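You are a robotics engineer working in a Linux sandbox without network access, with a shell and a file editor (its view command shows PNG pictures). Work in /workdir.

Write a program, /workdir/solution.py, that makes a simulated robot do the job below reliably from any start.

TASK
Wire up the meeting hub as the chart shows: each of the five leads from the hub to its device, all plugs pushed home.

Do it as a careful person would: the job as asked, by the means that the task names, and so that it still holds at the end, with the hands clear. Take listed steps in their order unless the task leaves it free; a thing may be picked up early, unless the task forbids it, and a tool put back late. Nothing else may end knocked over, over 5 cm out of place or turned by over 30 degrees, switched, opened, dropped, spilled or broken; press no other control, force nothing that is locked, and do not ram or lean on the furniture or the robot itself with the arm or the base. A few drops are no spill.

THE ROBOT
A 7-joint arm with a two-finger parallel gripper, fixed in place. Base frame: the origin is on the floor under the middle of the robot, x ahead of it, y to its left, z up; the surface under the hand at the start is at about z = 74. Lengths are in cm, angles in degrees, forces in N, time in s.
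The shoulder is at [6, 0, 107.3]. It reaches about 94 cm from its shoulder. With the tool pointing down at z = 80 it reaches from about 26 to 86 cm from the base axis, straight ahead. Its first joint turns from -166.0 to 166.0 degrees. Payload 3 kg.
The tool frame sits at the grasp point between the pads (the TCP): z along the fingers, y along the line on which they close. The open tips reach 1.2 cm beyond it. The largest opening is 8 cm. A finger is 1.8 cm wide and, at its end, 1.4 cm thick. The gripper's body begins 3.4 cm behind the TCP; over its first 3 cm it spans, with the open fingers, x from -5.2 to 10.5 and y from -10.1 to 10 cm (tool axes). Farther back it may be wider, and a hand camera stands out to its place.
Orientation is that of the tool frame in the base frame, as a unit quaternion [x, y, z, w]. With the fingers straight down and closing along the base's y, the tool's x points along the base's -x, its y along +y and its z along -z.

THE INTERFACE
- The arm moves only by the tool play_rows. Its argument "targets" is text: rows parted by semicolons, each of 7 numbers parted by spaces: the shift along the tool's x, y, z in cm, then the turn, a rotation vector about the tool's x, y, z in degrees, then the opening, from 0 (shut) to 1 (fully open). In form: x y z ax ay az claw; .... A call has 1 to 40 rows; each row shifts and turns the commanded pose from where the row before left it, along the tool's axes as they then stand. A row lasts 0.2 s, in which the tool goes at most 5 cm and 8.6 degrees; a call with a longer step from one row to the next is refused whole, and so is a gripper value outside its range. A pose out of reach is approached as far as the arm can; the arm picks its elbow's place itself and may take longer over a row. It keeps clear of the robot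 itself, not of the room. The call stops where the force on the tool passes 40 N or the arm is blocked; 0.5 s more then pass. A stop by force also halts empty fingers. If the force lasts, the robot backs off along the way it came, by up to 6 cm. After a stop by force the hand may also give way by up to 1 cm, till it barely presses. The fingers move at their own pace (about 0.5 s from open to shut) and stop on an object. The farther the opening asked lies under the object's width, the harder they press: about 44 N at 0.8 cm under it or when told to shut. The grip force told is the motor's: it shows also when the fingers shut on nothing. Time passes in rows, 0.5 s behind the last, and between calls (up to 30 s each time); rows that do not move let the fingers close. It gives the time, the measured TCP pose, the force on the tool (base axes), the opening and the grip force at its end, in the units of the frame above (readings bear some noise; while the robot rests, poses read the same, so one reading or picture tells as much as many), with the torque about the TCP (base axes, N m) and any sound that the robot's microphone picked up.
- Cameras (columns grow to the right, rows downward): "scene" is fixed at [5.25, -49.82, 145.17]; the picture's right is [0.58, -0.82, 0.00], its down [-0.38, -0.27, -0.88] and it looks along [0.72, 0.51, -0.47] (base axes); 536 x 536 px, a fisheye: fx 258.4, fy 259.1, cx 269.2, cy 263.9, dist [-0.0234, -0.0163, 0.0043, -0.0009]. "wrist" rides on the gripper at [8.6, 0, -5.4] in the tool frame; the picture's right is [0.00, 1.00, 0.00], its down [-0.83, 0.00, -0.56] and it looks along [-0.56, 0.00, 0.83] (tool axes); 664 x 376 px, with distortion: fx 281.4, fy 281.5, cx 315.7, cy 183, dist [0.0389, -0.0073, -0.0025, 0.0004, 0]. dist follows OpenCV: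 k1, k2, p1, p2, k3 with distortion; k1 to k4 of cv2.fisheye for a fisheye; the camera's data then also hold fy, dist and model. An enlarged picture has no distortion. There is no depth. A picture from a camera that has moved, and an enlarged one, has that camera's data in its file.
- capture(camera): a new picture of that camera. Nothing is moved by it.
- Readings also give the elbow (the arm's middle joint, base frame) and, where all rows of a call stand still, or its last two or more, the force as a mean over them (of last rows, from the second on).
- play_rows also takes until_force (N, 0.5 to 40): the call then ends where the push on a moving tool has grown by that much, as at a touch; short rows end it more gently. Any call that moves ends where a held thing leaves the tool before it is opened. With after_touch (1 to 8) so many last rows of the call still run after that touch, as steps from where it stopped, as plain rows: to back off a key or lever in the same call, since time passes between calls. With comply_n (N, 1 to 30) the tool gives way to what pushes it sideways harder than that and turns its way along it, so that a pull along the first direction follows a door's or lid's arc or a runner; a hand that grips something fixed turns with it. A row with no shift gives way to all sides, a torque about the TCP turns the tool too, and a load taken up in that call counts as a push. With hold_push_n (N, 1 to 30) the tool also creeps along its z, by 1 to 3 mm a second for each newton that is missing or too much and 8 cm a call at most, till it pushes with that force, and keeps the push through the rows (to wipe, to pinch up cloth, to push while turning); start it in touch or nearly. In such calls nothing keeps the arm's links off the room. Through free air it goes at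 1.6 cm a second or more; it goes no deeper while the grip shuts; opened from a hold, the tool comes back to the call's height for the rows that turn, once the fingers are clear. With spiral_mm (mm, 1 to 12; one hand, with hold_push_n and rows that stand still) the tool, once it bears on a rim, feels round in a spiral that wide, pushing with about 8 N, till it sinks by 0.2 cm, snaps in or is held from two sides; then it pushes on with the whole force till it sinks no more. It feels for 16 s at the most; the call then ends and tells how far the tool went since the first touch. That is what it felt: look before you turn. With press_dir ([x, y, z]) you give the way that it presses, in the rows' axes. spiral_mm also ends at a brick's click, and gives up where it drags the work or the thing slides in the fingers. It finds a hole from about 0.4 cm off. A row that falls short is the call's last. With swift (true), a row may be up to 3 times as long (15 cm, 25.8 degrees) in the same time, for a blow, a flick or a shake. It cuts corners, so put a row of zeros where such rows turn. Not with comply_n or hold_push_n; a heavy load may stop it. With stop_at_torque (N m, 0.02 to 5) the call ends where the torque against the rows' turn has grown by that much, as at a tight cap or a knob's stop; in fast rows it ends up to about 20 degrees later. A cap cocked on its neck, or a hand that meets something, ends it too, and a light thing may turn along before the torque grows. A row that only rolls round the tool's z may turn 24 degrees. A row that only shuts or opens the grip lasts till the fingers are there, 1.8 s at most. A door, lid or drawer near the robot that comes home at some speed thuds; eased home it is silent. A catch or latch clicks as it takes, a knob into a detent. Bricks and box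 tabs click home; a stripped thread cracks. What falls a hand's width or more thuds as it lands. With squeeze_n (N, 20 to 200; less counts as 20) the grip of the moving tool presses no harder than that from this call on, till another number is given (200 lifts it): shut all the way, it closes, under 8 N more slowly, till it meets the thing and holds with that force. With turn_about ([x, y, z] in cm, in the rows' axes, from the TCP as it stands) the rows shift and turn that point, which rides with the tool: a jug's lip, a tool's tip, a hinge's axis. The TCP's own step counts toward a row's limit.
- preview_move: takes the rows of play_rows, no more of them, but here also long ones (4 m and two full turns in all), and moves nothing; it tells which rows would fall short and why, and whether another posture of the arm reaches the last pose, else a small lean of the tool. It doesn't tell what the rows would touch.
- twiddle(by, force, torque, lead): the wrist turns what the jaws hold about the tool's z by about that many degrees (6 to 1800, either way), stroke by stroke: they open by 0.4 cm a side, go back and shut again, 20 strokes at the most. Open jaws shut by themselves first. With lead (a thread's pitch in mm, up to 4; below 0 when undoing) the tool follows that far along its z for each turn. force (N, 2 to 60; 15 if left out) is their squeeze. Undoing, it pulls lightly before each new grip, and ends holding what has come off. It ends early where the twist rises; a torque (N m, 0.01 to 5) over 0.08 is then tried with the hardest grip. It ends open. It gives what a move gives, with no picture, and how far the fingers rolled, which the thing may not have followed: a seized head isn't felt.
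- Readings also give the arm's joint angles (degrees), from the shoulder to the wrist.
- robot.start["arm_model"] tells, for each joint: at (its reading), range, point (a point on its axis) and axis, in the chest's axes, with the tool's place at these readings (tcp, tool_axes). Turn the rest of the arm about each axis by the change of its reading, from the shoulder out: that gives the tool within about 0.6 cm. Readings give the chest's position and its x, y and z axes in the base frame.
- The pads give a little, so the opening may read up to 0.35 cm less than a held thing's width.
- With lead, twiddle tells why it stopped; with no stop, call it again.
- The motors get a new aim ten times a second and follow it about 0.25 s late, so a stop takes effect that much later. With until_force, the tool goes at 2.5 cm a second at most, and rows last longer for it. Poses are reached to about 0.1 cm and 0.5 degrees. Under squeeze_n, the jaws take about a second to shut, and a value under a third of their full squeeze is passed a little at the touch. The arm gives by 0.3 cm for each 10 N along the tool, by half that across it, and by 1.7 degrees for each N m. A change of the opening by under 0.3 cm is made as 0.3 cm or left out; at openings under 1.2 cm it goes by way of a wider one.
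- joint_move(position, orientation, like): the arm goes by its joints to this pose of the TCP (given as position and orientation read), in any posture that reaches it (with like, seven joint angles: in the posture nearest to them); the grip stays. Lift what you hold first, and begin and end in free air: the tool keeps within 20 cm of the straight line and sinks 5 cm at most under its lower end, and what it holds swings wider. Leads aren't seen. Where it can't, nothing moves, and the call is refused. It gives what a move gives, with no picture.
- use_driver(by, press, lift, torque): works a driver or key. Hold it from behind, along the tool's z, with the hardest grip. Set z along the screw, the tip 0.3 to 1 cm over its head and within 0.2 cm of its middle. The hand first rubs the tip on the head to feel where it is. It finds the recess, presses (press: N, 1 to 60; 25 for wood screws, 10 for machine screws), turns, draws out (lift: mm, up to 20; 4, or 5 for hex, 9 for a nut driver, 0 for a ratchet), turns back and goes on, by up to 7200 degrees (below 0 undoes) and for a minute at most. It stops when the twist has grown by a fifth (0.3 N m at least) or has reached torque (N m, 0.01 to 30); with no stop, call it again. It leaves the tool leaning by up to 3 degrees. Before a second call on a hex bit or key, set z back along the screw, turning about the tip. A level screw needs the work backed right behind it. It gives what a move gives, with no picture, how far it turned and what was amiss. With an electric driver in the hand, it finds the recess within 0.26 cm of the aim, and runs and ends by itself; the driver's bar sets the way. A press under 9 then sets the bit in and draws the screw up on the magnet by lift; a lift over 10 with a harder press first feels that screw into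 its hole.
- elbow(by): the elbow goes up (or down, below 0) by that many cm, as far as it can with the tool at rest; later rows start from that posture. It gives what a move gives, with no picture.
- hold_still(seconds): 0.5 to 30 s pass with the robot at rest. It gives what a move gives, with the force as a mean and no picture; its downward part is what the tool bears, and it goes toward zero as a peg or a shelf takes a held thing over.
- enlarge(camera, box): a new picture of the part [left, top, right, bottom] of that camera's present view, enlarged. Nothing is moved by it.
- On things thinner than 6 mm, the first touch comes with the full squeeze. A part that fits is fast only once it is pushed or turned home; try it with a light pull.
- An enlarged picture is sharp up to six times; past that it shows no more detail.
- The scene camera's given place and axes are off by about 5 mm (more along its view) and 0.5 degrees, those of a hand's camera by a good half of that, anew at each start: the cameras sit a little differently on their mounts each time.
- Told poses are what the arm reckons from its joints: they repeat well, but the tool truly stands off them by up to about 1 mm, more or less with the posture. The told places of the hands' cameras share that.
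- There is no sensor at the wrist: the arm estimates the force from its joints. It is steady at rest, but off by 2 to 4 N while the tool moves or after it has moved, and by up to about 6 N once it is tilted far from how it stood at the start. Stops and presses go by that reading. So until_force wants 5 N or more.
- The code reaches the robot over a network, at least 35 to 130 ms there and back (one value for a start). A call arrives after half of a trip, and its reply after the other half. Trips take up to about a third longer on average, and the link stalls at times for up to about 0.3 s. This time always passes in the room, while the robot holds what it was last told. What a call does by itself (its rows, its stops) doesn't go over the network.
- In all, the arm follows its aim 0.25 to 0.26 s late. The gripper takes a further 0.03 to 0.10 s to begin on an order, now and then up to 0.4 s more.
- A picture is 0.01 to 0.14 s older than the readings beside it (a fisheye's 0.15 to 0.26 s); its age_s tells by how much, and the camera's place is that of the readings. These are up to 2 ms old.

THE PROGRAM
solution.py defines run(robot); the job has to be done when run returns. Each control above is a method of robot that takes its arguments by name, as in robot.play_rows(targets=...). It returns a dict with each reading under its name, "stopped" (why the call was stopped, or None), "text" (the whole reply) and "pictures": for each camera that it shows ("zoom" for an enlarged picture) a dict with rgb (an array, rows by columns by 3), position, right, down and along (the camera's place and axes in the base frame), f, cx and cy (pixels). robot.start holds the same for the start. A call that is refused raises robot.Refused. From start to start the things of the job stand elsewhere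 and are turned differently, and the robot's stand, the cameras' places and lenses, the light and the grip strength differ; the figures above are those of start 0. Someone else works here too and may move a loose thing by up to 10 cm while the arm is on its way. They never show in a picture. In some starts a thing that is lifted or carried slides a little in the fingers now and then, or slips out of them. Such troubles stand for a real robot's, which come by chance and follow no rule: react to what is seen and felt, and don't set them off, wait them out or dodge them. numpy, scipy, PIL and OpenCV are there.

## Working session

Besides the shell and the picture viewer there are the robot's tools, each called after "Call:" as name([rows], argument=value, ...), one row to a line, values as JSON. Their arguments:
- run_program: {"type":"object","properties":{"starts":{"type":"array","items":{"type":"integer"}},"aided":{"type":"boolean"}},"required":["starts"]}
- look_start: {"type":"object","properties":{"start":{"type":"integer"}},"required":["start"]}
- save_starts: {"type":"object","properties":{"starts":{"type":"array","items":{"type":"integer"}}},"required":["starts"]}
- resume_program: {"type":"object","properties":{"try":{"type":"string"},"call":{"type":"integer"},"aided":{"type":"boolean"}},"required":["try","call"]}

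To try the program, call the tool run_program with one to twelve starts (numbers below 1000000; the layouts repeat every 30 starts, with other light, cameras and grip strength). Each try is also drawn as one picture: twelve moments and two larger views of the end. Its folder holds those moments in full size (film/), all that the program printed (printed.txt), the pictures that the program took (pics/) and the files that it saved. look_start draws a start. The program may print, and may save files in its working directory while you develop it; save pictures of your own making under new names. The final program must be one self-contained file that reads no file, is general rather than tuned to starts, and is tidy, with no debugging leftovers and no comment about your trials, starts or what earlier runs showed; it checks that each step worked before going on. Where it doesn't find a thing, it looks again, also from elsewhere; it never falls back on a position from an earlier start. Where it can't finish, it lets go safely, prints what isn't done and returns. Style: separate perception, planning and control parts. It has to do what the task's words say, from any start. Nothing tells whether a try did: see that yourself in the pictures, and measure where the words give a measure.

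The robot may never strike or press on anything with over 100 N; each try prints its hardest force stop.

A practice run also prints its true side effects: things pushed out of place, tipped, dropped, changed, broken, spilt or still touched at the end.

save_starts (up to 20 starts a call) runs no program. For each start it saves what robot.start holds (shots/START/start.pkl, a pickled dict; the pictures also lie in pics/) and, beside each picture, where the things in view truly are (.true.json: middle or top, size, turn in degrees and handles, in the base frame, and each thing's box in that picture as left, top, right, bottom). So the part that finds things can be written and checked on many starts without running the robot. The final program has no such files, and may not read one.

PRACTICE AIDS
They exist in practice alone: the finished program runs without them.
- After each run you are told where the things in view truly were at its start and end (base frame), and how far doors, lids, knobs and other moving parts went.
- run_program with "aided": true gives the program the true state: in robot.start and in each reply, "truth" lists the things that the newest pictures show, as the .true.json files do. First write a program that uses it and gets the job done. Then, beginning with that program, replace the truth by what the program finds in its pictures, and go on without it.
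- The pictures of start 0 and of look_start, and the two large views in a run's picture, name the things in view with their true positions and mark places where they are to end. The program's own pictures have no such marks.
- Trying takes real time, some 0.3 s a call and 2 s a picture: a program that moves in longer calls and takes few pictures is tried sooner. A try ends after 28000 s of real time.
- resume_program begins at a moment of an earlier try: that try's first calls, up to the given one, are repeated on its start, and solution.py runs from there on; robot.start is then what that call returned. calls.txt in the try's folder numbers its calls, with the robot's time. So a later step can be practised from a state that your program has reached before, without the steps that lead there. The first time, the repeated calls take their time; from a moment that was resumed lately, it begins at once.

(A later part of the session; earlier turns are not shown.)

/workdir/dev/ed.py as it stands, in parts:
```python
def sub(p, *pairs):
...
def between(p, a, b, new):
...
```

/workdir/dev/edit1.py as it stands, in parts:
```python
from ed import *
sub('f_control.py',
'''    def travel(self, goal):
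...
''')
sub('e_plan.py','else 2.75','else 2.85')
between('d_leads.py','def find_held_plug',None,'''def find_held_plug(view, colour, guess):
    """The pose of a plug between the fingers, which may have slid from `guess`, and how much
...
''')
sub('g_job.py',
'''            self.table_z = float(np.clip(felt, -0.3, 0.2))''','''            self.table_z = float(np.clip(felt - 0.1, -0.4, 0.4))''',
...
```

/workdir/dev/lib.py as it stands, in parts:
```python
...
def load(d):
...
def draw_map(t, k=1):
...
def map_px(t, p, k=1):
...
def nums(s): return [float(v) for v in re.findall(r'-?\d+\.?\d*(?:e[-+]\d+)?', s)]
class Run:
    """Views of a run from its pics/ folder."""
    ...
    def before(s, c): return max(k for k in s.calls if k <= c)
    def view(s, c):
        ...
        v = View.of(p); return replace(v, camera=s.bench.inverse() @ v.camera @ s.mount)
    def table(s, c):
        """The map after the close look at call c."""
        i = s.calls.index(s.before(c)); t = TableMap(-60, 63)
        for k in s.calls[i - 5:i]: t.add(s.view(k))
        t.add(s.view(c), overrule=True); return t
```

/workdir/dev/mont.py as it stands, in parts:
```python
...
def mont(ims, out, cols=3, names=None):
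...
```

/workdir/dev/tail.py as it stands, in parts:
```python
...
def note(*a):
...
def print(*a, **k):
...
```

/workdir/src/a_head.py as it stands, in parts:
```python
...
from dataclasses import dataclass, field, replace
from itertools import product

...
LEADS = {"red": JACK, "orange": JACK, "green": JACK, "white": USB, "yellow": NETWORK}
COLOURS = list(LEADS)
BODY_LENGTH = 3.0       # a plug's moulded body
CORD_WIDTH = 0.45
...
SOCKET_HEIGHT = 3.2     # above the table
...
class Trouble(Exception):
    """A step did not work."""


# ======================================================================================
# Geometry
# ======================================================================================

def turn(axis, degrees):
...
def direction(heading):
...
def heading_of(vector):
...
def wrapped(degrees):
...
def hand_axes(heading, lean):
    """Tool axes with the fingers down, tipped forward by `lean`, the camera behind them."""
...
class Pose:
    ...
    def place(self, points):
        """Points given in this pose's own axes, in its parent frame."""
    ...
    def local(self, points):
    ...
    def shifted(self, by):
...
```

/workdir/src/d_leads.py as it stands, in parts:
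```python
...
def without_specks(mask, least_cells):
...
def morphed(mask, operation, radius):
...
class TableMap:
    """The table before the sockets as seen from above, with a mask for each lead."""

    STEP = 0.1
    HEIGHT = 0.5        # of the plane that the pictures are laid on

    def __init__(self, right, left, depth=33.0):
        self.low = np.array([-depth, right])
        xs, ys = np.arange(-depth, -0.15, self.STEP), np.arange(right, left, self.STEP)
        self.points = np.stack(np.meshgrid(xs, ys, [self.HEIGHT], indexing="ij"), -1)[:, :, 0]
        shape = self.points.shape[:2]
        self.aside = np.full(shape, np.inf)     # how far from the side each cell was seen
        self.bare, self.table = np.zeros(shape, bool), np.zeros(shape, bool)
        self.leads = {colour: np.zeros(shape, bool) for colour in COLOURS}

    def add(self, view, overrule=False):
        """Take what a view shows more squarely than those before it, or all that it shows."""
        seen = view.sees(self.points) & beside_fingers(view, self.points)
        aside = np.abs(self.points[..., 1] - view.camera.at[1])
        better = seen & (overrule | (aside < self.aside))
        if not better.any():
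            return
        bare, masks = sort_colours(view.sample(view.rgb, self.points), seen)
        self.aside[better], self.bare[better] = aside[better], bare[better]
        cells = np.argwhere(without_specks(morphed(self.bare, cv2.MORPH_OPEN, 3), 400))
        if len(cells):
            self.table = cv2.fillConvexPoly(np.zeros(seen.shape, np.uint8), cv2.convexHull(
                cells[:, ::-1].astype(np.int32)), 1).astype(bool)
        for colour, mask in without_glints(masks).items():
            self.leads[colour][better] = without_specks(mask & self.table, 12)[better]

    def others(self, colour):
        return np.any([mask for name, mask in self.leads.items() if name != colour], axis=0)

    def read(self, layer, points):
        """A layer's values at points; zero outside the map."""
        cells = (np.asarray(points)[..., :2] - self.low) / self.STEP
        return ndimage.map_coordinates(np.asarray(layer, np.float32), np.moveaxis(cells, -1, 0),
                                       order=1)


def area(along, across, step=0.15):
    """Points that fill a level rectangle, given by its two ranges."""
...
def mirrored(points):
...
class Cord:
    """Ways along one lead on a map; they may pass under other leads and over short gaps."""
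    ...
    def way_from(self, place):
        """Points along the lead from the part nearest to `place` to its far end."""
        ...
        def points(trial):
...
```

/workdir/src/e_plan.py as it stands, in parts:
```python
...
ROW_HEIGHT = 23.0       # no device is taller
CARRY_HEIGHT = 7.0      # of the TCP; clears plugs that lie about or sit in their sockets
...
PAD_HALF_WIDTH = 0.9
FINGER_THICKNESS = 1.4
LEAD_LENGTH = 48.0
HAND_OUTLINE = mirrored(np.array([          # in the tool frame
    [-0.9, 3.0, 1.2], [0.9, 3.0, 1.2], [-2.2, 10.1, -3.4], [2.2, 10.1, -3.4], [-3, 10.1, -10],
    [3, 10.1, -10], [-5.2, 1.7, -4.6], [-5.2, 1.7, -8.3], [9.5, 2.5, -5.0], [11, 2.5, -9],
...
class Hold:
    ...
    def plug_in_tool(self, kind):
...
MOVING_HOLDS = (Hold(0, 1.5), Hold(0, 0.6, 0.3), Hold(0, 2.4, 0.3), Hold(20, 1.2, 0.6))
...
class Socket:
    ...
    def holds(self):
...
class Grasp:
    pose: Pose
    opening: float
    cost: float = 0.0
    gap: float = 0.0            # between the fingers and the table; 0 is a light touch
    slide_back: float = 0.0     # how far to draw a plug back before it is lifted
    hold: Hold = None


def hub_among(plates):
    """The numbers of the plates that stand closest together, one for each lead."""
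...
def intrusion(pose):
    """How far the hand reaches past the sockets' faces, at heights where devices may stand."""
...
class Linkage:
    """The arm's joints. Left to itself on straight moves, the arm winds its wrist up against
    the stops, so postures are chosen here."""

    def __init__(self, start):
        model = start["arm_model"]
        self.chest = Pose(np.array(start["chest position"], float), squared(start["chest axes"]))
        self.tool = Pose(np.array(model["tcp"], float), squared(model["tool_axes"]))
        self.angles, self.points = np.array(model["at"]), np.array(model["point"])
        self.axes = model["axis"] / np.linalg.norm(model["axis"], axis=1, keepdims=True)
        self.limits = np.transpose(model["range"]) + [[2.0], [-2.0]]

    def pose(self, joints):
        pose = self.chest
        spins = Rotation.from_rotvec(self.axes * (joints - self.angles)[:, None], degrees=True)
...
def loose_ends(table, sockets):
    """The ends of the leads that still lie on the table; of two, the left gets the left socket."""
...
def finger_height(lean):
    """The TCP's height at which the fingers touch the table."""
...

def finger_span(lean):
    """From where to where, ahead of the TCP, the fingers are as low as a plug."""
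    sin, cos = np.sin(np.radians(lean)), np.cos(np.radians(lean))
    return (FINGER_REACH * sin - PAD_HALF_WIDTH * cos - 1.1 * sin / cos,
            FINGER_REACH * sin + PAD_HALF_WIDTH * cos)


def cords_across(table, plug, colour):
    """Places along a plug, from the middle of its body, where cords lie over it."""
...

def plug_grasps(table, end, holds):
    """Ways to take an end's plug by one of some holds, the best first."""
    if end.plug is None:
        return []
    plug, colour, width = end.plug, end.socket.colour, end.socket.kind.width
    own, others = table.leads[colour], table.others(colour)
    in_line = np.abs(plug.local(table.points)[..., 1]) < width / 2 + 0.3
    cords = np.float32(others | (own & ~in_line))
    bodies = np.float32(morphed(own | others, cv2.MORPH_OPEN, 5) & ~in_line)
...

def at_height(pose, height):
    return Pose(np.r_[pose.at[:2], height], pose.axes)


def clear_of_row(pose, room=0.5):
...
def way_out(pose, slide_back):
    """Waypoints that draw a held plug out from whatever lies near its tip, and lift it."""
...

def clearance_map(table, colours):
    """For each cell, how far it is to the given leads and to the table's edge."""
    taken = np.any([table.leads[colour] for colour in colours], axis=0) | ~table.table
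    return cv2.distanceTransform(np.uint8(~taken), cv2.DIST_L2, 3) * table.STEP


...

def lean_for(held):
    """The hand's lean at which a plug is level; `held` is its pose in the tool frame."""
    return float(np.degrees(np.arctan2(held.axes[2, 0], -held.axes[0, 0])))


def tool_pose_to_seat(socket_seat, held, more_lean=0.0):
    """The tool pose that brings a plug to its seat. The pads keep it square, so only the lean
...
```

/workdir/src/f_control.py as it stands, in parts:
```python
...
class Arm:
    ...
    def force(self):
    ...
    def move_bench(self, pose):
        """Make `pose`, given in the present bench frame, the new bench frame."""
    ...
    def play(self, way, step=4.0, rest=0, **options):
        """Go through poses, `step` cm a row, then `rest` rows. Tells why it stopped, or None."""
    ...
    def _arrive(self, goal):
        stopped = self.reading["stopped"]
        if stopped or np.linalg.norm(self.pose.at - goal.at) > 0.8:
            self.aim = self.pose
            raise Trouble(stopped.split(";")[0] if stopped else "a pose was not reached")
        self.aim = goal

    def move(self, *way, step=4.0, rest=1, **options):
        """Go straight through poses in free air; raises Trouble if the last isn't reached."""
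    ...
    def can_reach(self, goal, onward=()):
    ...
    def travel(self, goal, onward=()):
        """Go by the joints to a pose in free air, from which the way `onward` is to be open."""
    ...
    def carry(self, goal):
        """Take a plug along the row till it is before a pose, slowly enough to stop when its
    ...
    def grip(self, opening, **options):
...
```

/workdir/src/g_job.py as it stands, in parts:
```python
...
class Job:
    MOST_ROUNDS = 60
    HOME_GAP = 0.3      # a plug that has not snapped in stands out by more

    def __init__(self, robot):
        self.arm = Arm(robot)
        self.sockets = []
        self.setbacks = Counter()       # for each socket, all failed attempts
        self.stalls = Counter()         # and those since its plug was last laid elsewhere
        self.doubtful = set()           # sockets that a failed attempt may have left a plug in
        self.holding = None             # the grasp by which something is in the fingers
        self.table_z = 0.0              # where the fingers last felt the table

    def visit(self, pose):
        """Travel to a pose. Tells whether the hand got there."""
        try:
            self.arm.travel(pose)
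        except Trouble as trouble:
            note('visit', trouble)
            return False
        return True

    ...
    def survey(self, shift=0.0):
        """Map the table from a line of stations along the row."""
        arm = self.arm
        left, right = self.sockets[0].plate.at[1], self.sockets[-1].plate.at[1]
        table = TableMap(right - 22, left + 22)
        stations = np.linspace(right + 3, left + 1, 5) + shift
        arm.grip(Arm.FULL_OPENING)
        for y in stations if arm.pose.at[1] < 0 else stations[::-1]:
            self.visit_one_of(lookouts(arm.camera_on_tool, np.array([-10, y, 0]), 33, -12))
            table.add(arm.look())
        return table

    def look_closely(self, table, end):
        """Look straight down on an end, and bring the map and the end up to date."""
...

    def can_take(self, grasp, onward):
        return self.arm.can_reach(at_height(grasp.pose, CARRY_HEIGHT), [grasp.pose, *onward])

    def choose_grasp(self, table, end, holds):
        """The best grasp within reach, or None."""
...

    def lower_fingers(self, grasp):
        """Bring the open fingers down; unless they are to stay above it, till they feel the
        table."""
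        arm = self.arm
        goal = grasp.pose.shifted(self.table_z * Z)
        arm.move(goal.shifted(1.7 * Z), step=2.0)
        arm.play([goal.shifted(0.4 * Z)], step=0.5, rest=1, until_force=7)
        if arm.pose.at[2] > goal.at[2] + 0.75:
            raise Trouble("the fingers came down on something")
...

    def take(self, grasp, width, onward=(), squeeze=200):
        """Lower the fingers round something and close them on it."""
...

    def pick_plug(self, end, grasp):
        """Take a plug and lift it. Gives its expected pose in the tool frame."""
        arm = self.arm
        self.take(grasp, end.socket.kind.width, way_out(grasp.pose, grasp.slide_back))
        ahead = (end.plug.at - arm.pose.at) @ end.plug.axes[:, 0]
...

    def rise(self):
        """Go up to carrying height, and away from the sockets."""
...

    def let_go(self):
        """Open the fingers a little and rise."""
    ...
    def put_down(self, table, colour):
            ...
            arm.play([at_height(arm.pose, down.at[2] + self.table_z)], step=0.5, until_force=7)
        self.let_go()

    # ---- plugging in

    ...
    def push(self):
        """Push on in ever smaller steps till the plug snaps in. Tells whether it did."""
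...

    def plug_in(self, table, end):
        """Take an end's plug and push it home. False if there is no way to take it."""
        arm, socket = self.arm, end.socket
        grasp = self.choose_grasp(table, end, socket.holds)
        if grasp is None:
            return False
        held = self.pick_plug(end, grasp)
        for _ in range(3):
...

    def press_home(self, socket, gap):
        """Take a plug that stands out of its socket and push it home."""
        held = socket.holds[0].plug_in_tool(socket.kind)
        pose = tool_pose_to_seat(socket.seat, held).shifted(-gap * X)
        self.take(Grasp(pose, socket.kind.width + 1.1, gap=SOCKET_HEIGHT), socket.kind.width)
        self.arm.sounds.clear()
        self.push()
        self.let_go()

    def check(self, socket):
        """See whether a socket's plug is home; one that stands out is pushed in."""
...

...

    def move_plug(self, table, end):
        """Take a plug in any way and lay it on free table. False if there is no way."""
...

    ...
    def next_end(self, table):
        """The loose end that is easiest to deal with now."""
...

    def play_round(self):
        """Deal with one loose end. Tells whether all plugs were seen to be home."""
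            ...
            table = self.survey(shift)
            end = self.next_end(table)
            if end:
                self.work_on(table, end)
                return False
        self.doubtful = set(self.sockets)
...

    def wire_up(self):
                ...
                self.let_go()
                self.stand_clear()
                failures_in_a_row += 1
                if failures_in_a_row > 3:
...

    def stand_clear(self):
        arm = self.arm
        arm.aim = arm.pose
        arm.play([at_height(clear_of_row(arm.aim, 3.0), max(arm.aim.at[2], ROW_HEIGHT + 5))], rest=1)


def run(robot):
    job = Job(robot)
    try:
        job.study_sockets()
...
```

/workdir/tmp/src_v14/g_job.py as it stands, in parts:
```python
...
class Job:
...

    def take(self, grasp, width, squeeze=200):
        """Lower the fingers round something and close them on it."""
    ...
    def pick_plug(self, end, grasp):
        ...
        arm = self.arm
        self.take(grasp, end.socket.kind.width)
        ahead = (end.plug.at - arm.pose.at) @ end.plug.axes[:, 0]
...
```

```bash
cd /workdir && cp -r src tmp/src_v17 && cd dev && cat > edit3.py <<'EOF'
from ed import *
sub('a_head.py', '''    """A step did not work."""
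''', '''    """A step did not work."""


class Caught(Trouble):
    """A force stopped the hand."""
''')

sub('d_leads.py', '''    HEIGHT = 0.5        # of the plane that the pictures are laid on

    def __init__(self, right, left, depth=33.0):
        self.low = np.array([-depth, right])
''', '''    HEIGHT = 0.5        # of the plane that the pictures are laid on
    OVERHANG = 12.0     # so far from a seated plug, its cord hangs higher than a loose plug

    def __init__(self, right, left, seats, depth=33.0):
        """`seats` are the colours and places of the plugs that sit in sockets."""
        self.low, self.seats = np.array([-depth, right]), seats
''', '''        self.leads = {colour: np.zeros(shape, bool) for colour in COLOURS}

''', '''        self.leads = {colour: np.zeros(shape, bool) for colour in COLOURS}
        self.hanging = np.zeros(shape, bool)    # the leads where they are above the table

''', '''            self.leads[colour][better] = without_specks(mask & self.table, 12)[better]

''', '''            self.leads[colour][better] = without_specks(mask & self.table, 12)[better]
        self.hanging[:] = False
        for colour, seat in self.seats:
            self.hanging |= self._hanging_from(colour, seat)

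    def _hanging_from(self, colour, seat):
        apart = np.hypot(self.points[..., 0] - seat[0], self.points[..., 1] - seat[1])
        lead = self.leads[colour] & (apart < self.OVERHANG)
        _, labels = cv2.connectedComponents(
            np.uint8(morphed(lead, cv2.MORPH_DILATE, 8) | (apart < 1)))
        return lead & (labels == labels.flat[np.argmin(apart)])

''')

sub('e_plan.py', '''FINGER_THICKNESS = 1.4
LEAD_LENGTH = 48.0
''', '''FINGER_THICKNESS = 1.4
FINGER_ROOT = 2.6       # a finger's thickness at the sockets' height when it touches the table
LEAD_LENGTH = 53.0
''', '''    hold: Hold = None


def hub_among''', '''    hold: Hold = None           # of a plug
    goal: Pose = None           # where a cord is to be drawn

    @property
    def onward(self):
        """The way that the hand is to go with what it has taken."""
        return [self.goal] if self.goal else way_out(self.pose, self.slide_back)


def hub_among''', '''        self.limits = np.transpose(model["range"]) + [[2.0], [-2.0]]
''', '''        self.limits = np.transpose(model["range"]) + [[2.0], [-2.0]]
        self.limits[:, 0] = -self.SWING, self.SWING
''', '''    the stops, so postures are chosen here."""

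''', '''    the stops, so postures are chosen here."""

    SWING = 115.0       # of the first joint; beyond it the elbow comes near the robot's body

''', '''def finger_span(lean):
    """From where to where, ahead of the TCP, the fingers are as low as a plug."""
''', '''def finger_span(lean, height):
    """From where to where, ahead of the TCP, fingers that touch the table are under a height."""
''', 'PAD_HALF_WIDTH * cos - 1.1 * sin / cos', 'PAD_HALF_WIDTH * cos - height * sin / cos')

between('e_plan.py', 'def plug_grasps(', 'def at_height(', '''def meets_seated_lead(table, hanging, foot, lean, half):
    """Whether fingers, open by `half` to each side, would come down on a seated plug, or astride
    a cord that hangs from one."""
    rear, front = finger_span(lean, SOCKET_HEIGHT)
    jaws = foot.place(mirrored(area((rear - 0.2, front + 0.2), (0, half + 0.7))))
    plugs = [seat + area((-3.2, 1.5), (-0.7, 0.7), 0.5) for _, seat in table.seats]
    along, across, _ = foot.local(np.reshape(plugs, (-1, 3))).T
    return table.read(hanging, jaws).sum() > 2 or np.any(
        (along > rear - 0.2) & (along < front + 0.2) & (np.abs(across) < half + FINGER_ROOT))


def plug_grasps(table, end, holds):
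    """Ways to take an end's plug by one of some holds, the best first."""
    if end.plug is None:
        return []
    plug, colour, width = end.plug, end.socket.colour, end.socket.kind.width
    own, others = table.leads[colour], table.others(colour)
    in_line = np.abs(plug.local(table.points)[..., 1]) < width / 2 + 0.3
    cords = np.float32(others | (own & ~in_line))
    hanging = cords * table.hanging
    bodies = np.float32(morphed(own | others, cv2.MORPH_OPEN, 5) & ~in_line)
    lying_over = cords_across(table, plug, colour)
    covered, grasps = len(lying_over) > 8, []
    slide_back = 5.5 - lying_over.min() if covered else 1.0
    for hold, twist, (margin, tightness) in product(holds, (0, -8, 8, -16, 16, -24, 24),
                                                    ((0.8, 0.0), (0.55, 0.1), (0.35, 0.5))):
        rear, front = finger_span(hold.lean, 1.1)
        along, heading = BODY_LENGTH / 2 - hold.setback, wrapped(plug.heading + twist)
        if np.sum((lying_over > along + rear - 0.1) & (lying_over < along + front + 0.1)) > 4:
            continue
        foot = Pose(plug.place([along, 0, 0]) * [1, 1, 0], turn(Z, heading))
        half = (width / 2 + margin) / np.cos(np.radians(twist)) + abs(twist) / 45
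        swept = foot.place(mirrored(area((rear - 0.2, front + 0.2),
                                         (width / 2, half + FINGER_THICKNESS + 0.15))))
        gap = CORD_WIDTH if table.read(cords, swept).sum() > 2 else 0.0
        pose = Pose(foot.at + Z * (finger_height(hold.lean) + gap), hand_axes(heading, hold.lean))
        if (abs(heading) < 115 and intrusion(pose) < -0.5 and table.read(bodies, swept).sum() < 2
                and not meets_seated_lead(table, hanging, foot, hold.lean, half)):
            cost = (hold.cost + abs(twist) / 16 + tightness + 2.0 * (gap > 0) + 1.0 * covered
                    + max(abs(heading) - 60, 0) / 40)
            grasps.append(Grasp(pose, 2 * half, cost, gap, slide_back, hold))
    return sorted(grasps, key=lambda grasp: grasp.cost)


def seated_grasp(socket, standing_out=0.0, cost=0.0):
    """The way to take a plug that is in its socket."""
    hold = socket.holds[0]
    pose = tool_pose_to_seat(socket.seat, hold.plug_in_tool(socket.kind))
    return Grasp(pose.shifted(-standing_out * X), socket.kind.width + 1.1, cost, CORD_WIDTH,
                 socket.kind.tip + 2, hold)


''')

between('e_plan.py', 'def clearance_map(', 'def lean_for(', '''def shade(places, socket):
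    """How far, from 0 to 1, plugs lying at `places` are hemmed in once a socket is filled."""
    ahead, aside = places[..., 0], np.abs(places[..., 1] - socket.plate.at[1])
    return np.clip((4.8 - aside) / 2, 0, 1) * np.clip((ahead + 18) / 8, 0, 1)


def burial(end, other):
    """How far, from 0 to 1, plugging one loose end in would lay its lead over another."""
    if other.socket is end.socket:
        return 0.0
    if other.socket.colour != end.socket.colour:
        return shade(other.place, end.socket)
    side = np.sign(end.place[1] - other.place[1])
    return np.clip((6 - side * (end.socket.plate.at[1] - other.place[1])) / 3, 0, 1)


def distance_map(table, mask):
    """For each cell, how far it is to a mask."""
    return np.minimum(cv2.distanceTransform(np.uint8(~mask), cv2.DIST_L2, 3) * table.STEP, 99)


def landing_costs(table, sockets, socket, places, directions):
    """How hard a socket's plug would be to take from places where it points in `directions`."""
    clearance = distance_map(table, table.others(socket.colour) | table.hanging | ~table.table
                             | morphed(table.leads[socket.colour], cv2.MORPH_OPEN, 5))
    room = np.min([table.read(clearance, places + along * directions)
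                   for along in (-1.5, 0, 1.5)], axis=0)
    shades = np.max([shade(places, s) for s in sockets if s is not socket], axis=0)
    return 2 * np.maximum(3 - room, 0) + 1.5 * shades + np.maximum(places[:, 0] + 7, 0)


def free_spot(table, sockets, socket, near):
    """A place near `near` where a socket's plug, pointing at the row, is easy to take again."""
    spots = area((-15, -7), (near[1] - 9, near[1] + 9), 1.0)
    costs = (landing_costs(table, sockets, socket, spots, X)
             + np.linalg.norm(spots[:, :2] - near[:2], axis=1) / 10
             + np.abs(spots[:, 1] - socket.plate.at[1]) / 15)
    return spots[np.argmin(costs)]


def cord_pinches(table, colour, way):
    """The best way to pinch a cord at each place along `way`. Each comes with the length of lead
    before it and the heading in which that part leaves the fingers."""
    own, others = np.float32(table.leads[colour]), np.float32(table.others(colour) | table.hanging)
    run = np.r_[0, np.cumsum(np.linalg.norm(np.diff(way, axis=0), axis=1))]
    for length in np.arange(3.7, min(run[-1] - 1.5, 30), 0.5):
        strand = np.column_stack([np.interp(length + np.linspace(-2, 2, 21), run, way[:, k])
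                                  for k in (0, 1)] + [np.zeros(21)])
        toward_end = heading_of(strand[6] - strand[14])
        if table.read(own, strand[7:14]).mean() < 0.7:
            continue
        for twist in (0, -20, 20, -40, 40):
            heading, half = (toward_end + twist + 90) % 180 - 90, 0.75 + abs(twist) / 45
            foot = Pose(strand[10], turn(Z, heading))
            pose = Pose(foot.at + Z * finger_height(0), hand_axes(heading, 0))
            swept = foot.place(mirrored(area((-1.1, 1.1), (0, half + FINGER_THICKNESS + 0.15))))
            off_strand = np.linalg.norm(swept[:, None] - strand, axis=2).min(axis=1) > 0.5
            if (intrusion(pose) < -0.6 and table.read(others, swept).sum() < 2
                    and table.read(own, swept[off_strand]).sum() < 2
                    and not meets_seated_lead(table, others, foot, 0, half)):
                cost = length / 6 + abs(twist) / 20 + abs(heading) / 90
                yield Grasp(pose, 2 * half, cost), length, toward_end
                break


def snag_map(table, colour, way):
    """For each cell, the risk that fingers which draw a cord past it catch on another: highest
    where that one hangs above the table or lies over the drawn one."""
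    risks = [(table.hanging, 8.0)]
    for name, mask in table.leads.items():
        if name != colour:
            risks.append((mask, 5.0 if table.read(mask, way).max(initial=0) > 0.5 else 1.0))
    return np.max([risk * (distance_map(table, mask) < 1.8) for mask, risk in risks], axis=0)


def cord_drags(table, sockets, end):
    """Ways to pinch an end's cord and draw it till the plug trails out onto free table."""
    colour, in_gap = end.socket.colour, end.place[0] > -2.5
    way = Cord(table, colour).way_from(end.place)
    snags = np.float32(snag_map(table, colour, way))
    headings, travels = np.reshape(np.meshgrid(np.arange(-90, 91, 10), np.arange(4, 18)), (2, -1))
    trails = np.array([direction(heading) for heading in headings])
    plugs = end.place * [1, 1, 0] - travels[:, None] * trails
    landings = (landing_costs(table, sockets, end.socket, plugs, trails) / 2 + travels / 8
                + np.abs(headings) / 40 + np.abs(plugs[:, 1] - end.socket.plate.at[1]) / 30
                + in_gap * (np.maximum(11 - travels, 0) / 2 + (headings / 25) ** 2))
    drags = []
    for pinch, length, toward_end in cord_pinches(table, colour, way):
        goals = plugs - length * trails + Z * pinch.pose.at[2]
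        turns = np.clip(wrapped(headings - toward_end), -100, 100)
        paths = pinch.pose.at + np.linspace(0.15, 1, 18)[:, None, None] * (goals - pinch.pose.at)
        costs = (pinch.cost + landings + table.read(snags, paths).max(axis=0) + np.abs(turns) / 60
                 + np.maximum(-22 - goals[:, 0], 0) / 3)
        possible = table.read(table.table, goals) > 0.5
        for anchor in (seat for name, seat in table.seats if name == colour):
            possible &= np.linalg.norm(goals - anchor, axis=1) < LEAD_LENGTH - length - 5
        for i in np.flatnonzero(possible)[np.argsort(costs[possible])]:
            heading = np.clip(wrapped(pinch.pose.heading + 180) + turns[i], -100, 100)
            goal = Pose(goals[i], hand_axes(heading, 0))
            if intrusion(goal) < -1.5:
                drags.append(replace(pinch, cost=costs[i], goal=goal))
                break
    return drags


def unplugging_cost(table, end, socket):
    """How unlikely it is that emptying a socket frees a loose end."""
    lead = table.leads[socket.colour] & (table.hanging | (socket.colour != end.socket.colour))
    apart = np.linalg.norm(table.points[lead] - end.place, axis=1).min(initial=30)
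    return apart + np.linalg.norm(socket.seat.at - end.place) / 4


''')

sub('f_control.py', '''            raise Trouble(stopped.split(";")[0] if stopped else "a pose was not reached")
''', '''            why = stopped.split(";")[0] if stopped else "a pose was not reached"
            raise (Caught if "force" in why else Trouble)(why)
''')

sub('g_job.py', '''        self.setbacks = Counter()       # for each socket, all failed attempts
        self.stalls = Counter()         # and those since its plug was last laid elsewhere
''', '''        self.attempts = Counter()       # for each socket, how often its end was worked on
        self.setbacks = Counter()       # and how often that failed
        self.tried = []                 # the grasps made so far, each with its socket
''', '''            self.arm.travel(pose)
        except Trouble as trouble:
''', '''            self.arm.travel(pose)
        except Caught:
            raise
        except Trouble as trouble:
''', '''        table = TableMap(right - 22, left + 22)
''', '''        table = TableMap(right - 22, left + 22,
                         [(s.colour, s.seat.at) for s in self.sockets if s.filled])
''')
between('g_job.py', '    def can_take(', '    def lower_fingers(', '')
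sub('g_job.py', '''        arm.move(goal.shifted(1.7 * Z), step=2.0)
''', '', '''    def take(self, grasp, width, onward=(), squeeze=200):''', '''    def take(self, grasp, width, squeeze=200):''',
'[grasp.pose, *onward])\n        arm.grip', '[grasp.pose, *grasp.onward])\n        arm.grip',
'self.take(grasp, end.socket.kind.width, way_out(grasp.pose, grasp.slide_back))', 'self.take(grasp, end.socket.kind.width)')
between('g_job.py', '    def rise(', '    # ---- plugging in', '''    def rise(self, height=CARRY_HEIGHT + 1):
        """Go up, and away from the sockets. If a cord holds the hand back, follow its pull, so
        that it goes slack and falls off."""
        arm = self.arm
        for _ in range(6):
            clear = arm.aim.shifted(1.8 * Z)
            top = at_height(clear_of_row(clear, 1.0), max(height, clear.at[2]))
            if not arm.play([clear, top], rest=1, until_force=arm.CORD_PULL):
                return
            arm.play([arm.aim.shifted(0.5 * Z)], rest=1)
            note('SNAG', arm.pose.at.round(1), arm.force.round(1))
            pull = direction(heading_of(arm.force + 2 * X))
            arm.play([clear_of_row(arm.aim.shifted(3 * pull))], until_force=arm.CORD_PULL)

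    def release(self):
        arm = self.arm
        arm.aim = arm.pose
        arm.grip(max(arm.width + 0.9, 1.5))
        self.holding = None

    def put_down(self, table, socket):
        """Lay a socket's plug on free table; if its cord catches, as near as it gets."""
        arm, grasp = self.arm, self.holding
        arm.aim = arm.pose
        height = finger_height(grasp.hold.lean) + grasp.gap + self.table_z
        if arm.pose.at[2] > height + 0.8:
            down = Pose(free_spot(table, self.sockets, socket, arm.pose.at) + height * Z,
                        hand_axes(0, grasp.hold.lean))
            with suppress(Trouble):
                arm.move(at_height(clear_of_row(arm.aim, 2.5), CARRY_HEIGHT),
                         until_force=arm.CORD_PULL)
                arm.carry(down)
                arm.travel(at_height(down, CARRY_HEIGHT), [down])
            arm.play([at_height(arm.pose, height)], step=0.25, until_force=7)
        self.release()

''')
sub('g_job.py', '''    def plug_in(self, table, end):
        """Take an end's plug and push it home. False if there is no way to take it."""
        arm, socket = self.arm, end.socket
        grasp = self.choose_grasp(table, end, socket.holds)
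        if grasp is None:
            return False
''', '''    def plug_in(self, end, grasp):
        """Take an end's plug and push it home."""
        arm, socket = self.arm, end.socket
''', '''                self.let_go()
                return True
            arm.move(arm.pose.shifted(-3.5 * X)''', '''                self.release()
                return
            arm.move(arm.pose.shifted(-3.5 * X)''')
between('g_job.py', '    def press_home(', '    def check(', '''    def press_home(self, socket, gap):
        """Take a plug that stands out of its socket and push it home."""
        self.take(seated_grasp(socket, gap), socket.kind.width)
        self.arm.sounds.clear()
        self.push()
        self.release()
        self.rise()

''')
between('g_job.py', '    def move_plug(', '    def play_round(', '''    def move_plug(self, table, end, grasp):
        """Take a plug and lay it on free table."""
        self.pick_plug(end, grasp)
        self.put_down(table, end.socket)

    def drag_clear(self, grasp):
        """Pinch the cord behind a plug and draw the plug onto free table."""
        arm = self.arm
        self.take(grasp, CORD_WIDTH, squeeze=20)
        stopped = arm.play([arm.aim.shifted(1.3 * Z), grasp.goal.shifted(1.3 * Z),
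                            grasp.goal.shifted(0.6 * Z)], step=0.5, until_force=arm.CORD_PULL)
        self.release()
        back = direction(heading_of(grasp.pose.at - grasp.goal.at))
        arm.play([clear_of_row(arm.aim.shifted(1.5 * back + Z))], until_force=arm.CORD_PULL)
        if stopped:
            raise Caught("the cord could not be drawn all the way")

    def unplug(self, table, socket, grasp):
        """Take a plug out again whose lead hems another in, and lay it on free table."""
        self.take(grasp, socket.kind.width)
        socket.filled = False
        self.doubtful.add(socket)
        self.arm.move(self.arm.aim.shifted(-grasp.slide_back * X), step=0.3)
        self.put_down(table, socket)
        self.attempts.clear()
        self.setbacks = Counter({socket: 2})

    # ---- the order of things

    def effort(self, table, end, ends):
        """How ill it suits to deal with an end now. Those go first that lie in the way of others,
        or so near to the row that they must be drawn out."""
        grasps = plug_grasps(table, end, end.socket.holds)
        if grasps:
            cost = grasps[0].cost + 5 * sum(burial(end, other) for other in ends)
        else:
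            cost = (-1 if end.place[0] > -6 else 5) + 2 * self.attempts[end.socket]
        return (cost + 2.5 * self.setbacks[end.socket]
                - 2 * max(burial(other, end) for other in ends)
                + abs(end.place[1] - end.socket.plate.at[1]) / 25)

    def misgiving(self, socket, grasp):
        """A cost for taking hold of a lead where that has not helped before."""
        radius = 1.0 if grasp.hold else 3.0
        return sum(5 * np.exp(-np.sum((grasp.pose.at - earlier.pose.at) ** 2) / radius ** 2)
                   for owner, earlier in self.tried if owner is socket)

    def choose_step(self, table, end, ends):
        """The best thing to do for an end, and its grasp."""
        deadlock = min(max(burial(end, other) for other in ends),
                       max(burial(other, end) for other in ends))
        ways = [(partial(self.plug_in, end), 4 * deadlock, plug_grasps(table, end, end.socket.holds)),
                (partial(self.move_plug, table, end), 3, plug_grasps(table, end, MOVING_HOLDS)),
                (self.drag_clear, 3, cord_drags(table, self.sockets, end))]
        ways += [(partial(self.unplug, table, s), 14 + unplugging_cost(table, end, s),
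                  [seated_grasp(s)]) for s in self.sockets if s.filled]
        options = [(cost + grasp.cost + self.misgiving(end.socket, grasp), step, grasp)
                   for step, cost, grasps in ways for grasp in grasps]
        out_of_reach = Counter()
        for cost, step, grasp in sorted(options, key=lambda option: option[0]):
            if cost < self.HOPELESS and out_of_reach[grasp.hold] < (4 if grasp.hold else 20):
                if self.arm.can_reach(at_height(grasp.pose, CARRY_HEIGHT),
                                      [grasp.pose, *grasp.onward]):
                    note('step', getattr(step, 'func', step).__name__, '%.1f %.1f open %.1f gap %.1f back %d' % (cost, grasp.cost, grasp.opening, grasp.gap, grasp.slide_back), grasp.hold, grasp.pose.at.round(1), grasp.goal and grasp.goal.at.round(1), sum(out_of_reach.values()))
                    return step, grasp
                out_of_reach[grasp.hold] += 1
        raise Trouble("neither its plug nor its cord can be taken")

    def work_on(self, table, end, ends):
        """Plug an end in, or else free it."""
        socket = end.socket
        self.attempts[socket] += 1
        try:
            end = self.look_closely(table, end)
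            note('END', end.socket, end.place.round(1), end.plug and round(end.plug.heading), ''.join('01'[s.filled] for s in self.sockets))
            step, grasp = self.choose_step(table, end, ends)
            self.tried.append((socket, grasp))
            step(grasp)
            self.rise()
        except Trouble as trouble:
            print(f"Trouble with {socket}: {trouble}")
            note('TROUBLE', trouble)
            self.setbacks[socket] += 1
            if self.holding and self.holding.hold and self.arm.width > CORD_WIDTH:
                self.put_down(table, socket)
            self.stand_clear()

''')
sub('g_job.py', '''            end = self.next_end(table)
            if end:
                self.work_on(table, end)
''', '''            ends = loose_ends(table, self.sockets)
            if ends:
                self.work_on(table, min(ends, key=partial(self.effort, table, ends=ends)), ends)
''', '''                self.let_go()
                self.stand_clear()
''', '''                self.stand_clear()
''', '''    MOST_ROUNDS = 60
''', '''    MOST_ROUNDS = 60
    HOPELESS = 35       # no step is tried that costs more
''')
between('g_job.py', '    def stand_clear(', '\n\ndef run(', '''    def stand_clear(self):
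        """Let go, and rise so high that no cord can hang on the hand."""
        self.release()
        self.rise(ROW_HEIGHT + 5)
''')
sub('a_head.py', 'from itertools', 'from functools import partial\nfrom itertools')
sub('e_plan.py', 'def seated_grasp(socket, standing_out=0.0, cost=0.0):', 'def seated_grasp(socket, standing_out=0.0):', '''socket.kind.width + 1.1, cost, CORD_WIDTH,
                 socket.kind.tip + 2, hold)''', '''socket.kind.width + 1.1, gap=CORD_WIDTH,
                 slide_back=socket.kind.tip + 2, hold=hold)''')
EOF
python edit3.py && cd .. && ./build.sh && grep -n "let_go\|can_take\|stalls" src/*.py; ls shots | head -50 | tr '\n' ' '
```

```text
0 1 10 11 12 13 14 15 16 17 18 19 2 20 21 22 23 24 25 26 27 28 29 3 30 31 32 33 4 5 6 60 61 7 8 9 
```

```bash
cd /workdir/dev && python - <<'EOF'
s=open('lib.py').read()
s=s[:s.index('    def table(s, c):')]+'''    def sockets(s, c):
        ys=[40.5,25.5,11.9,7.5,3.1,-1.3,-5.7,-16.4,-26.9,-38.1]; cs='green red green red orange white yellow orange white yellow'.split()
        out=[Socket(Pose(np.array([0,y,3.2])),LEADS[k],None,2<=i<=6,k) for i,(y,k) in enumerate(zip(ys,cs))]; cur=None
        for l in s.notes:
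            if l.startswith('[') and int(l[1:].split()[0])<=c:
                if ' END ' in l:
                    cur=next(o for o in out if str(o) in l)
                    if len(l.split()[-1])==10:
                        for o,f in zip(out,l.split()[-1]): o.filled=f=='1'
                if '] in ' in l: cur.filled=True
        s.cur=cur
        return out
    def table(s, c, close=True, sockets=None):
        """The map after the close look at call c."""
        i = s.calls.index(s.before(c)); t = TableMap(-60, 63, [(o.colour,o.seat.at) for o in sockets or s.sockets(c) if o.filled])
        for k in s.calls[i - 5:i]: t.add(s.view(k))
        if close: t.add(s.view(c), overrule=True)
        return t
    def job(s, c):
        st = pickle.load(open('/workdir/shots/%d/start.pkl' % (int(s.d.split('start')[-1].split('_')[0]) % 30), 'rb'))
        class R: start = st
        j = Job(R); j.arm.move_bench(s.bench); j.arm.mount = s.mount; j.sockets = s.sockets(c)
        l = [l for l in open(s.d + '/replies.txt') if int(l.split()[0]) <= c][-1]
        j.arm.reading = dict(st, **{'joint angles': nums(l.split('joint angles')[1])[:7]})
        return j
'''
open('lib.py','w').write(s)
EOF
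cat > c1.py <<'EOF'
# choices on recorded states: c1.py "start:call,call ..."
from lib import *
import time
ims=[];names=[]
for part in sys.argv[1].split():
    s,cs=part.split(':'); r=Run(s)
    for c in map(int,cs.split(',')):
        j=r.job(c); t=r.table(c,False,j.sockets); t0=time.process_time(); ends=loose_ends(t,j.sockets)
        print(s,c,' '.join('%s%s %.1f'%(e.socket.colour[0],'DH'[e.socket.on_hub],j.effort(t,e,ends)) for e in ends), end=' || ')
        end=next(e for e in ends if e.socket is r.cur)
        j.visit_one_of=lambda p:None; j.arm.look=lambda at=None:r.view(c)
        end=j.look_closely(t,end); im=np.ascontiguousarray(draw_map(t)); im[t.hanging[::-1,::-1]]//=2
        try:
            step,g=j.choose_step(t,end,ends)
            f=Pose(g.pose.place([0,0,1.2]),turn(Z,g.pose.heading))
            for sg in (1,-1): cv2.polylines(im,[map_px(t,f.place([[a,sg*(g.opening/2+b),0] for a,b in((-.9,0),(.9,0),(.9,1.4),(-.9,1.4))]))],True,(255,0,255),1)
            if g.goal: cv2.polylines(im,[map_px(t,np.array([g.pose.at,g.goal.at]))],False,(0,255,255),1)
        except Trouble as e: print(e,end='')
        print(' cpu %.1f'%(time.process_time()-t0))
        u=map_px(t,end.place)[0]; ims.append(np.pad(im,((0,0),(180,180),(0,0)))[:,u:u+360]); names.append('%s@%d'%(s,c))
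mont(ims,'/workdir/tmp/m.png',4,names)
EOF
timeout 550 python c1.py "233:350,423,502,437 181:181,317,405,529,429 210:387,477,563 227:361,388,411,486 199:142,466,491,517"
```

```text
233 350 gD -0.5 gH -0.9 yH -0.4 || step drag_clear 7.0 4.0 open 1.5 gap 0.0 back 0 None [-8.2 10.6  1.2] [-19.8  15.5   1.2] 0 |  cpu 0.8
233 423 gD -0.5 yH -0.4 || step unplug 18.0 0.0 open 2.3 gap 0.5 back 3 Hold(lean=28, setback=2.85, cost=0.0) [-2.8 25.5  4.1] None 0 |  cpu 0.8
233 502 gD -0.5 || step unplug 18.2 0.0 open 2.3 gap 0.5 back 3 Hold(lean=28, setback=2.85, cost=0.0) [-2.8 25.5  4.1] None 0 |  cpu 0.7
233 437 gD -0.5 yH -0.4 || step drag_clear 6.9 3.9 open 1.5 gap 0.0 back 0 None [ -6.2 -22.    1.2] [-15.8 -19.3   1.2] 0 |  cpu 0.8
181 181 rD 8.9 rH 5.9 oH 1.0 gD 3.3 wH -2.6 wD 4.0 yD -1.4 || step unplug 16.3 0.0 open 2.6 gap 0.5 back 3 Hold(lean=15, setback=2.1, cost=0.0) [-2.1 -5.7  3.9] None 0 |  cpu 1.3
181 317 rH 10.1 oH 7.2 gD -0.5 wH -2.7 || step drag_clear 6.4 3.4 open 1.5 gap 0.0 back 0 None [-6.8 28.7  1.2] [-11.3  34.4   1.2] 0 |  cpu 1.1
181 405 oH 6.9 gD -0.5 wH -2.7 || step unplug 16.2 0.0 open 2.3 gap 0.5 back 3 Hold(lean=28, setback=2.85, cost=0.0) [-2.8 25.5  4.1] None 0 |  cpu 1.1
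181 529 gD -0.5 || step unplug 16.3 0.0 open 2.3 gap 0.5 back 3 Hold(lean=28, setback=2.85, cost=0.0) [-2.8 25.5  4.1] None 0 |  cpu 0.9
181 429 oH 7.2 gD -0.5 wH -2.7 || step drag_clear 10.2 7.2 open 1.5 gap 0.0 back 0 None [-22.3  -8.3   1.2] [-25.  -15.1   1.2] 0 |  cpu 1.0
210 387 rH -0.1 yH 4.2 || step drag_clear 10.3 7.3 open 1.5 gap 0.0 back 0 None [-14.1  30.    1.2] [-24.8  38.2   1.2] 0 |  cpu 0.8
210 477 rH -0.1 || step drag_clear 10.3 7.3 open 1.5 gap 0.0 back 0 None [-14.1  30.1   1.2] [-24.9  38.1   1.2] 0 |  cpu 0.7
210 563 rH -0.1 || step drag_clear 10.3 7.3 open 1.5 gap 0.0 back 0 None [-14.1  30.1   1.2] [-24.8  38.2   1.2] 0 |  cpu 0.7
227 361 gD -0.6 gH -0.7 yH 5.3 || step move_plug 7.8 4.8 open 4.5 gap 0.5 back 7 Hold(lean=0, setback=0.6, cost=0.3) [-11.9 -13.5   1.6] None 0 |  cpu 0.8
227 388 gD -0.6 gH -0.7 yH 5.3 || step move_plug 5.8 2.8 open 2.2 gap 0.5 back 1 Hold(lean=0, setback=0.6, cost=0.3) [-10.7 -12.7   1.6] None 0 |  cpu 0.9
227 411 gD -0.6 gH -0.7 yH 5.3 || step drag_clear 5.9 2.9 open 1.5 gap 0.0 back 0 None [-6.3 19.3  1.2] [-17.2  20.1   1.2] 0 |  cpu 0.6
227 486 gD -0.6 yH 5.3 || step drag_clear 5.6 2.6 open 1.5 gap 0.0 back 0 None [-6.4 30.8  1.2] [-17.2  31.1   1.2] 0 |  cpu 0.7
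199 142 rD 9.1 rH -2.1 oH -1.0 oD 0.5 gD 5.6 wH 11.7 wD 7.4 yH -0.4 || step drag_clear 5.5 2.5 open 1.5 gap 0.0 back 0 None [ -6.4 -12.1   1.2] [-17.3 -11.6   1.2] 0 |  cpu 1.0
199 466 rH 5.5 || step drag_clear 8.1 5.1 open 1.5 gap 0.0 back 0 None [-20.9  24.8   1.2] [-22.2  28.7   1.2] 0 |  cpu 0.5
199 491 rH -0.4 || step drag_clear 9.4 6.4 open 1.5 gap 0.0 back 0 None [-14.6  23.9   1.2] [-27.6  18.1   1.2] 0 |  cpu 0.6
199 517 rH -0.4 || step drag_clear 9.7 6.7 open 1.5 gap 0.0 back 0 None [-13.5  12.4   1.2] [-18.3  10.5   1.2] 0 |  cpu 0.7
```

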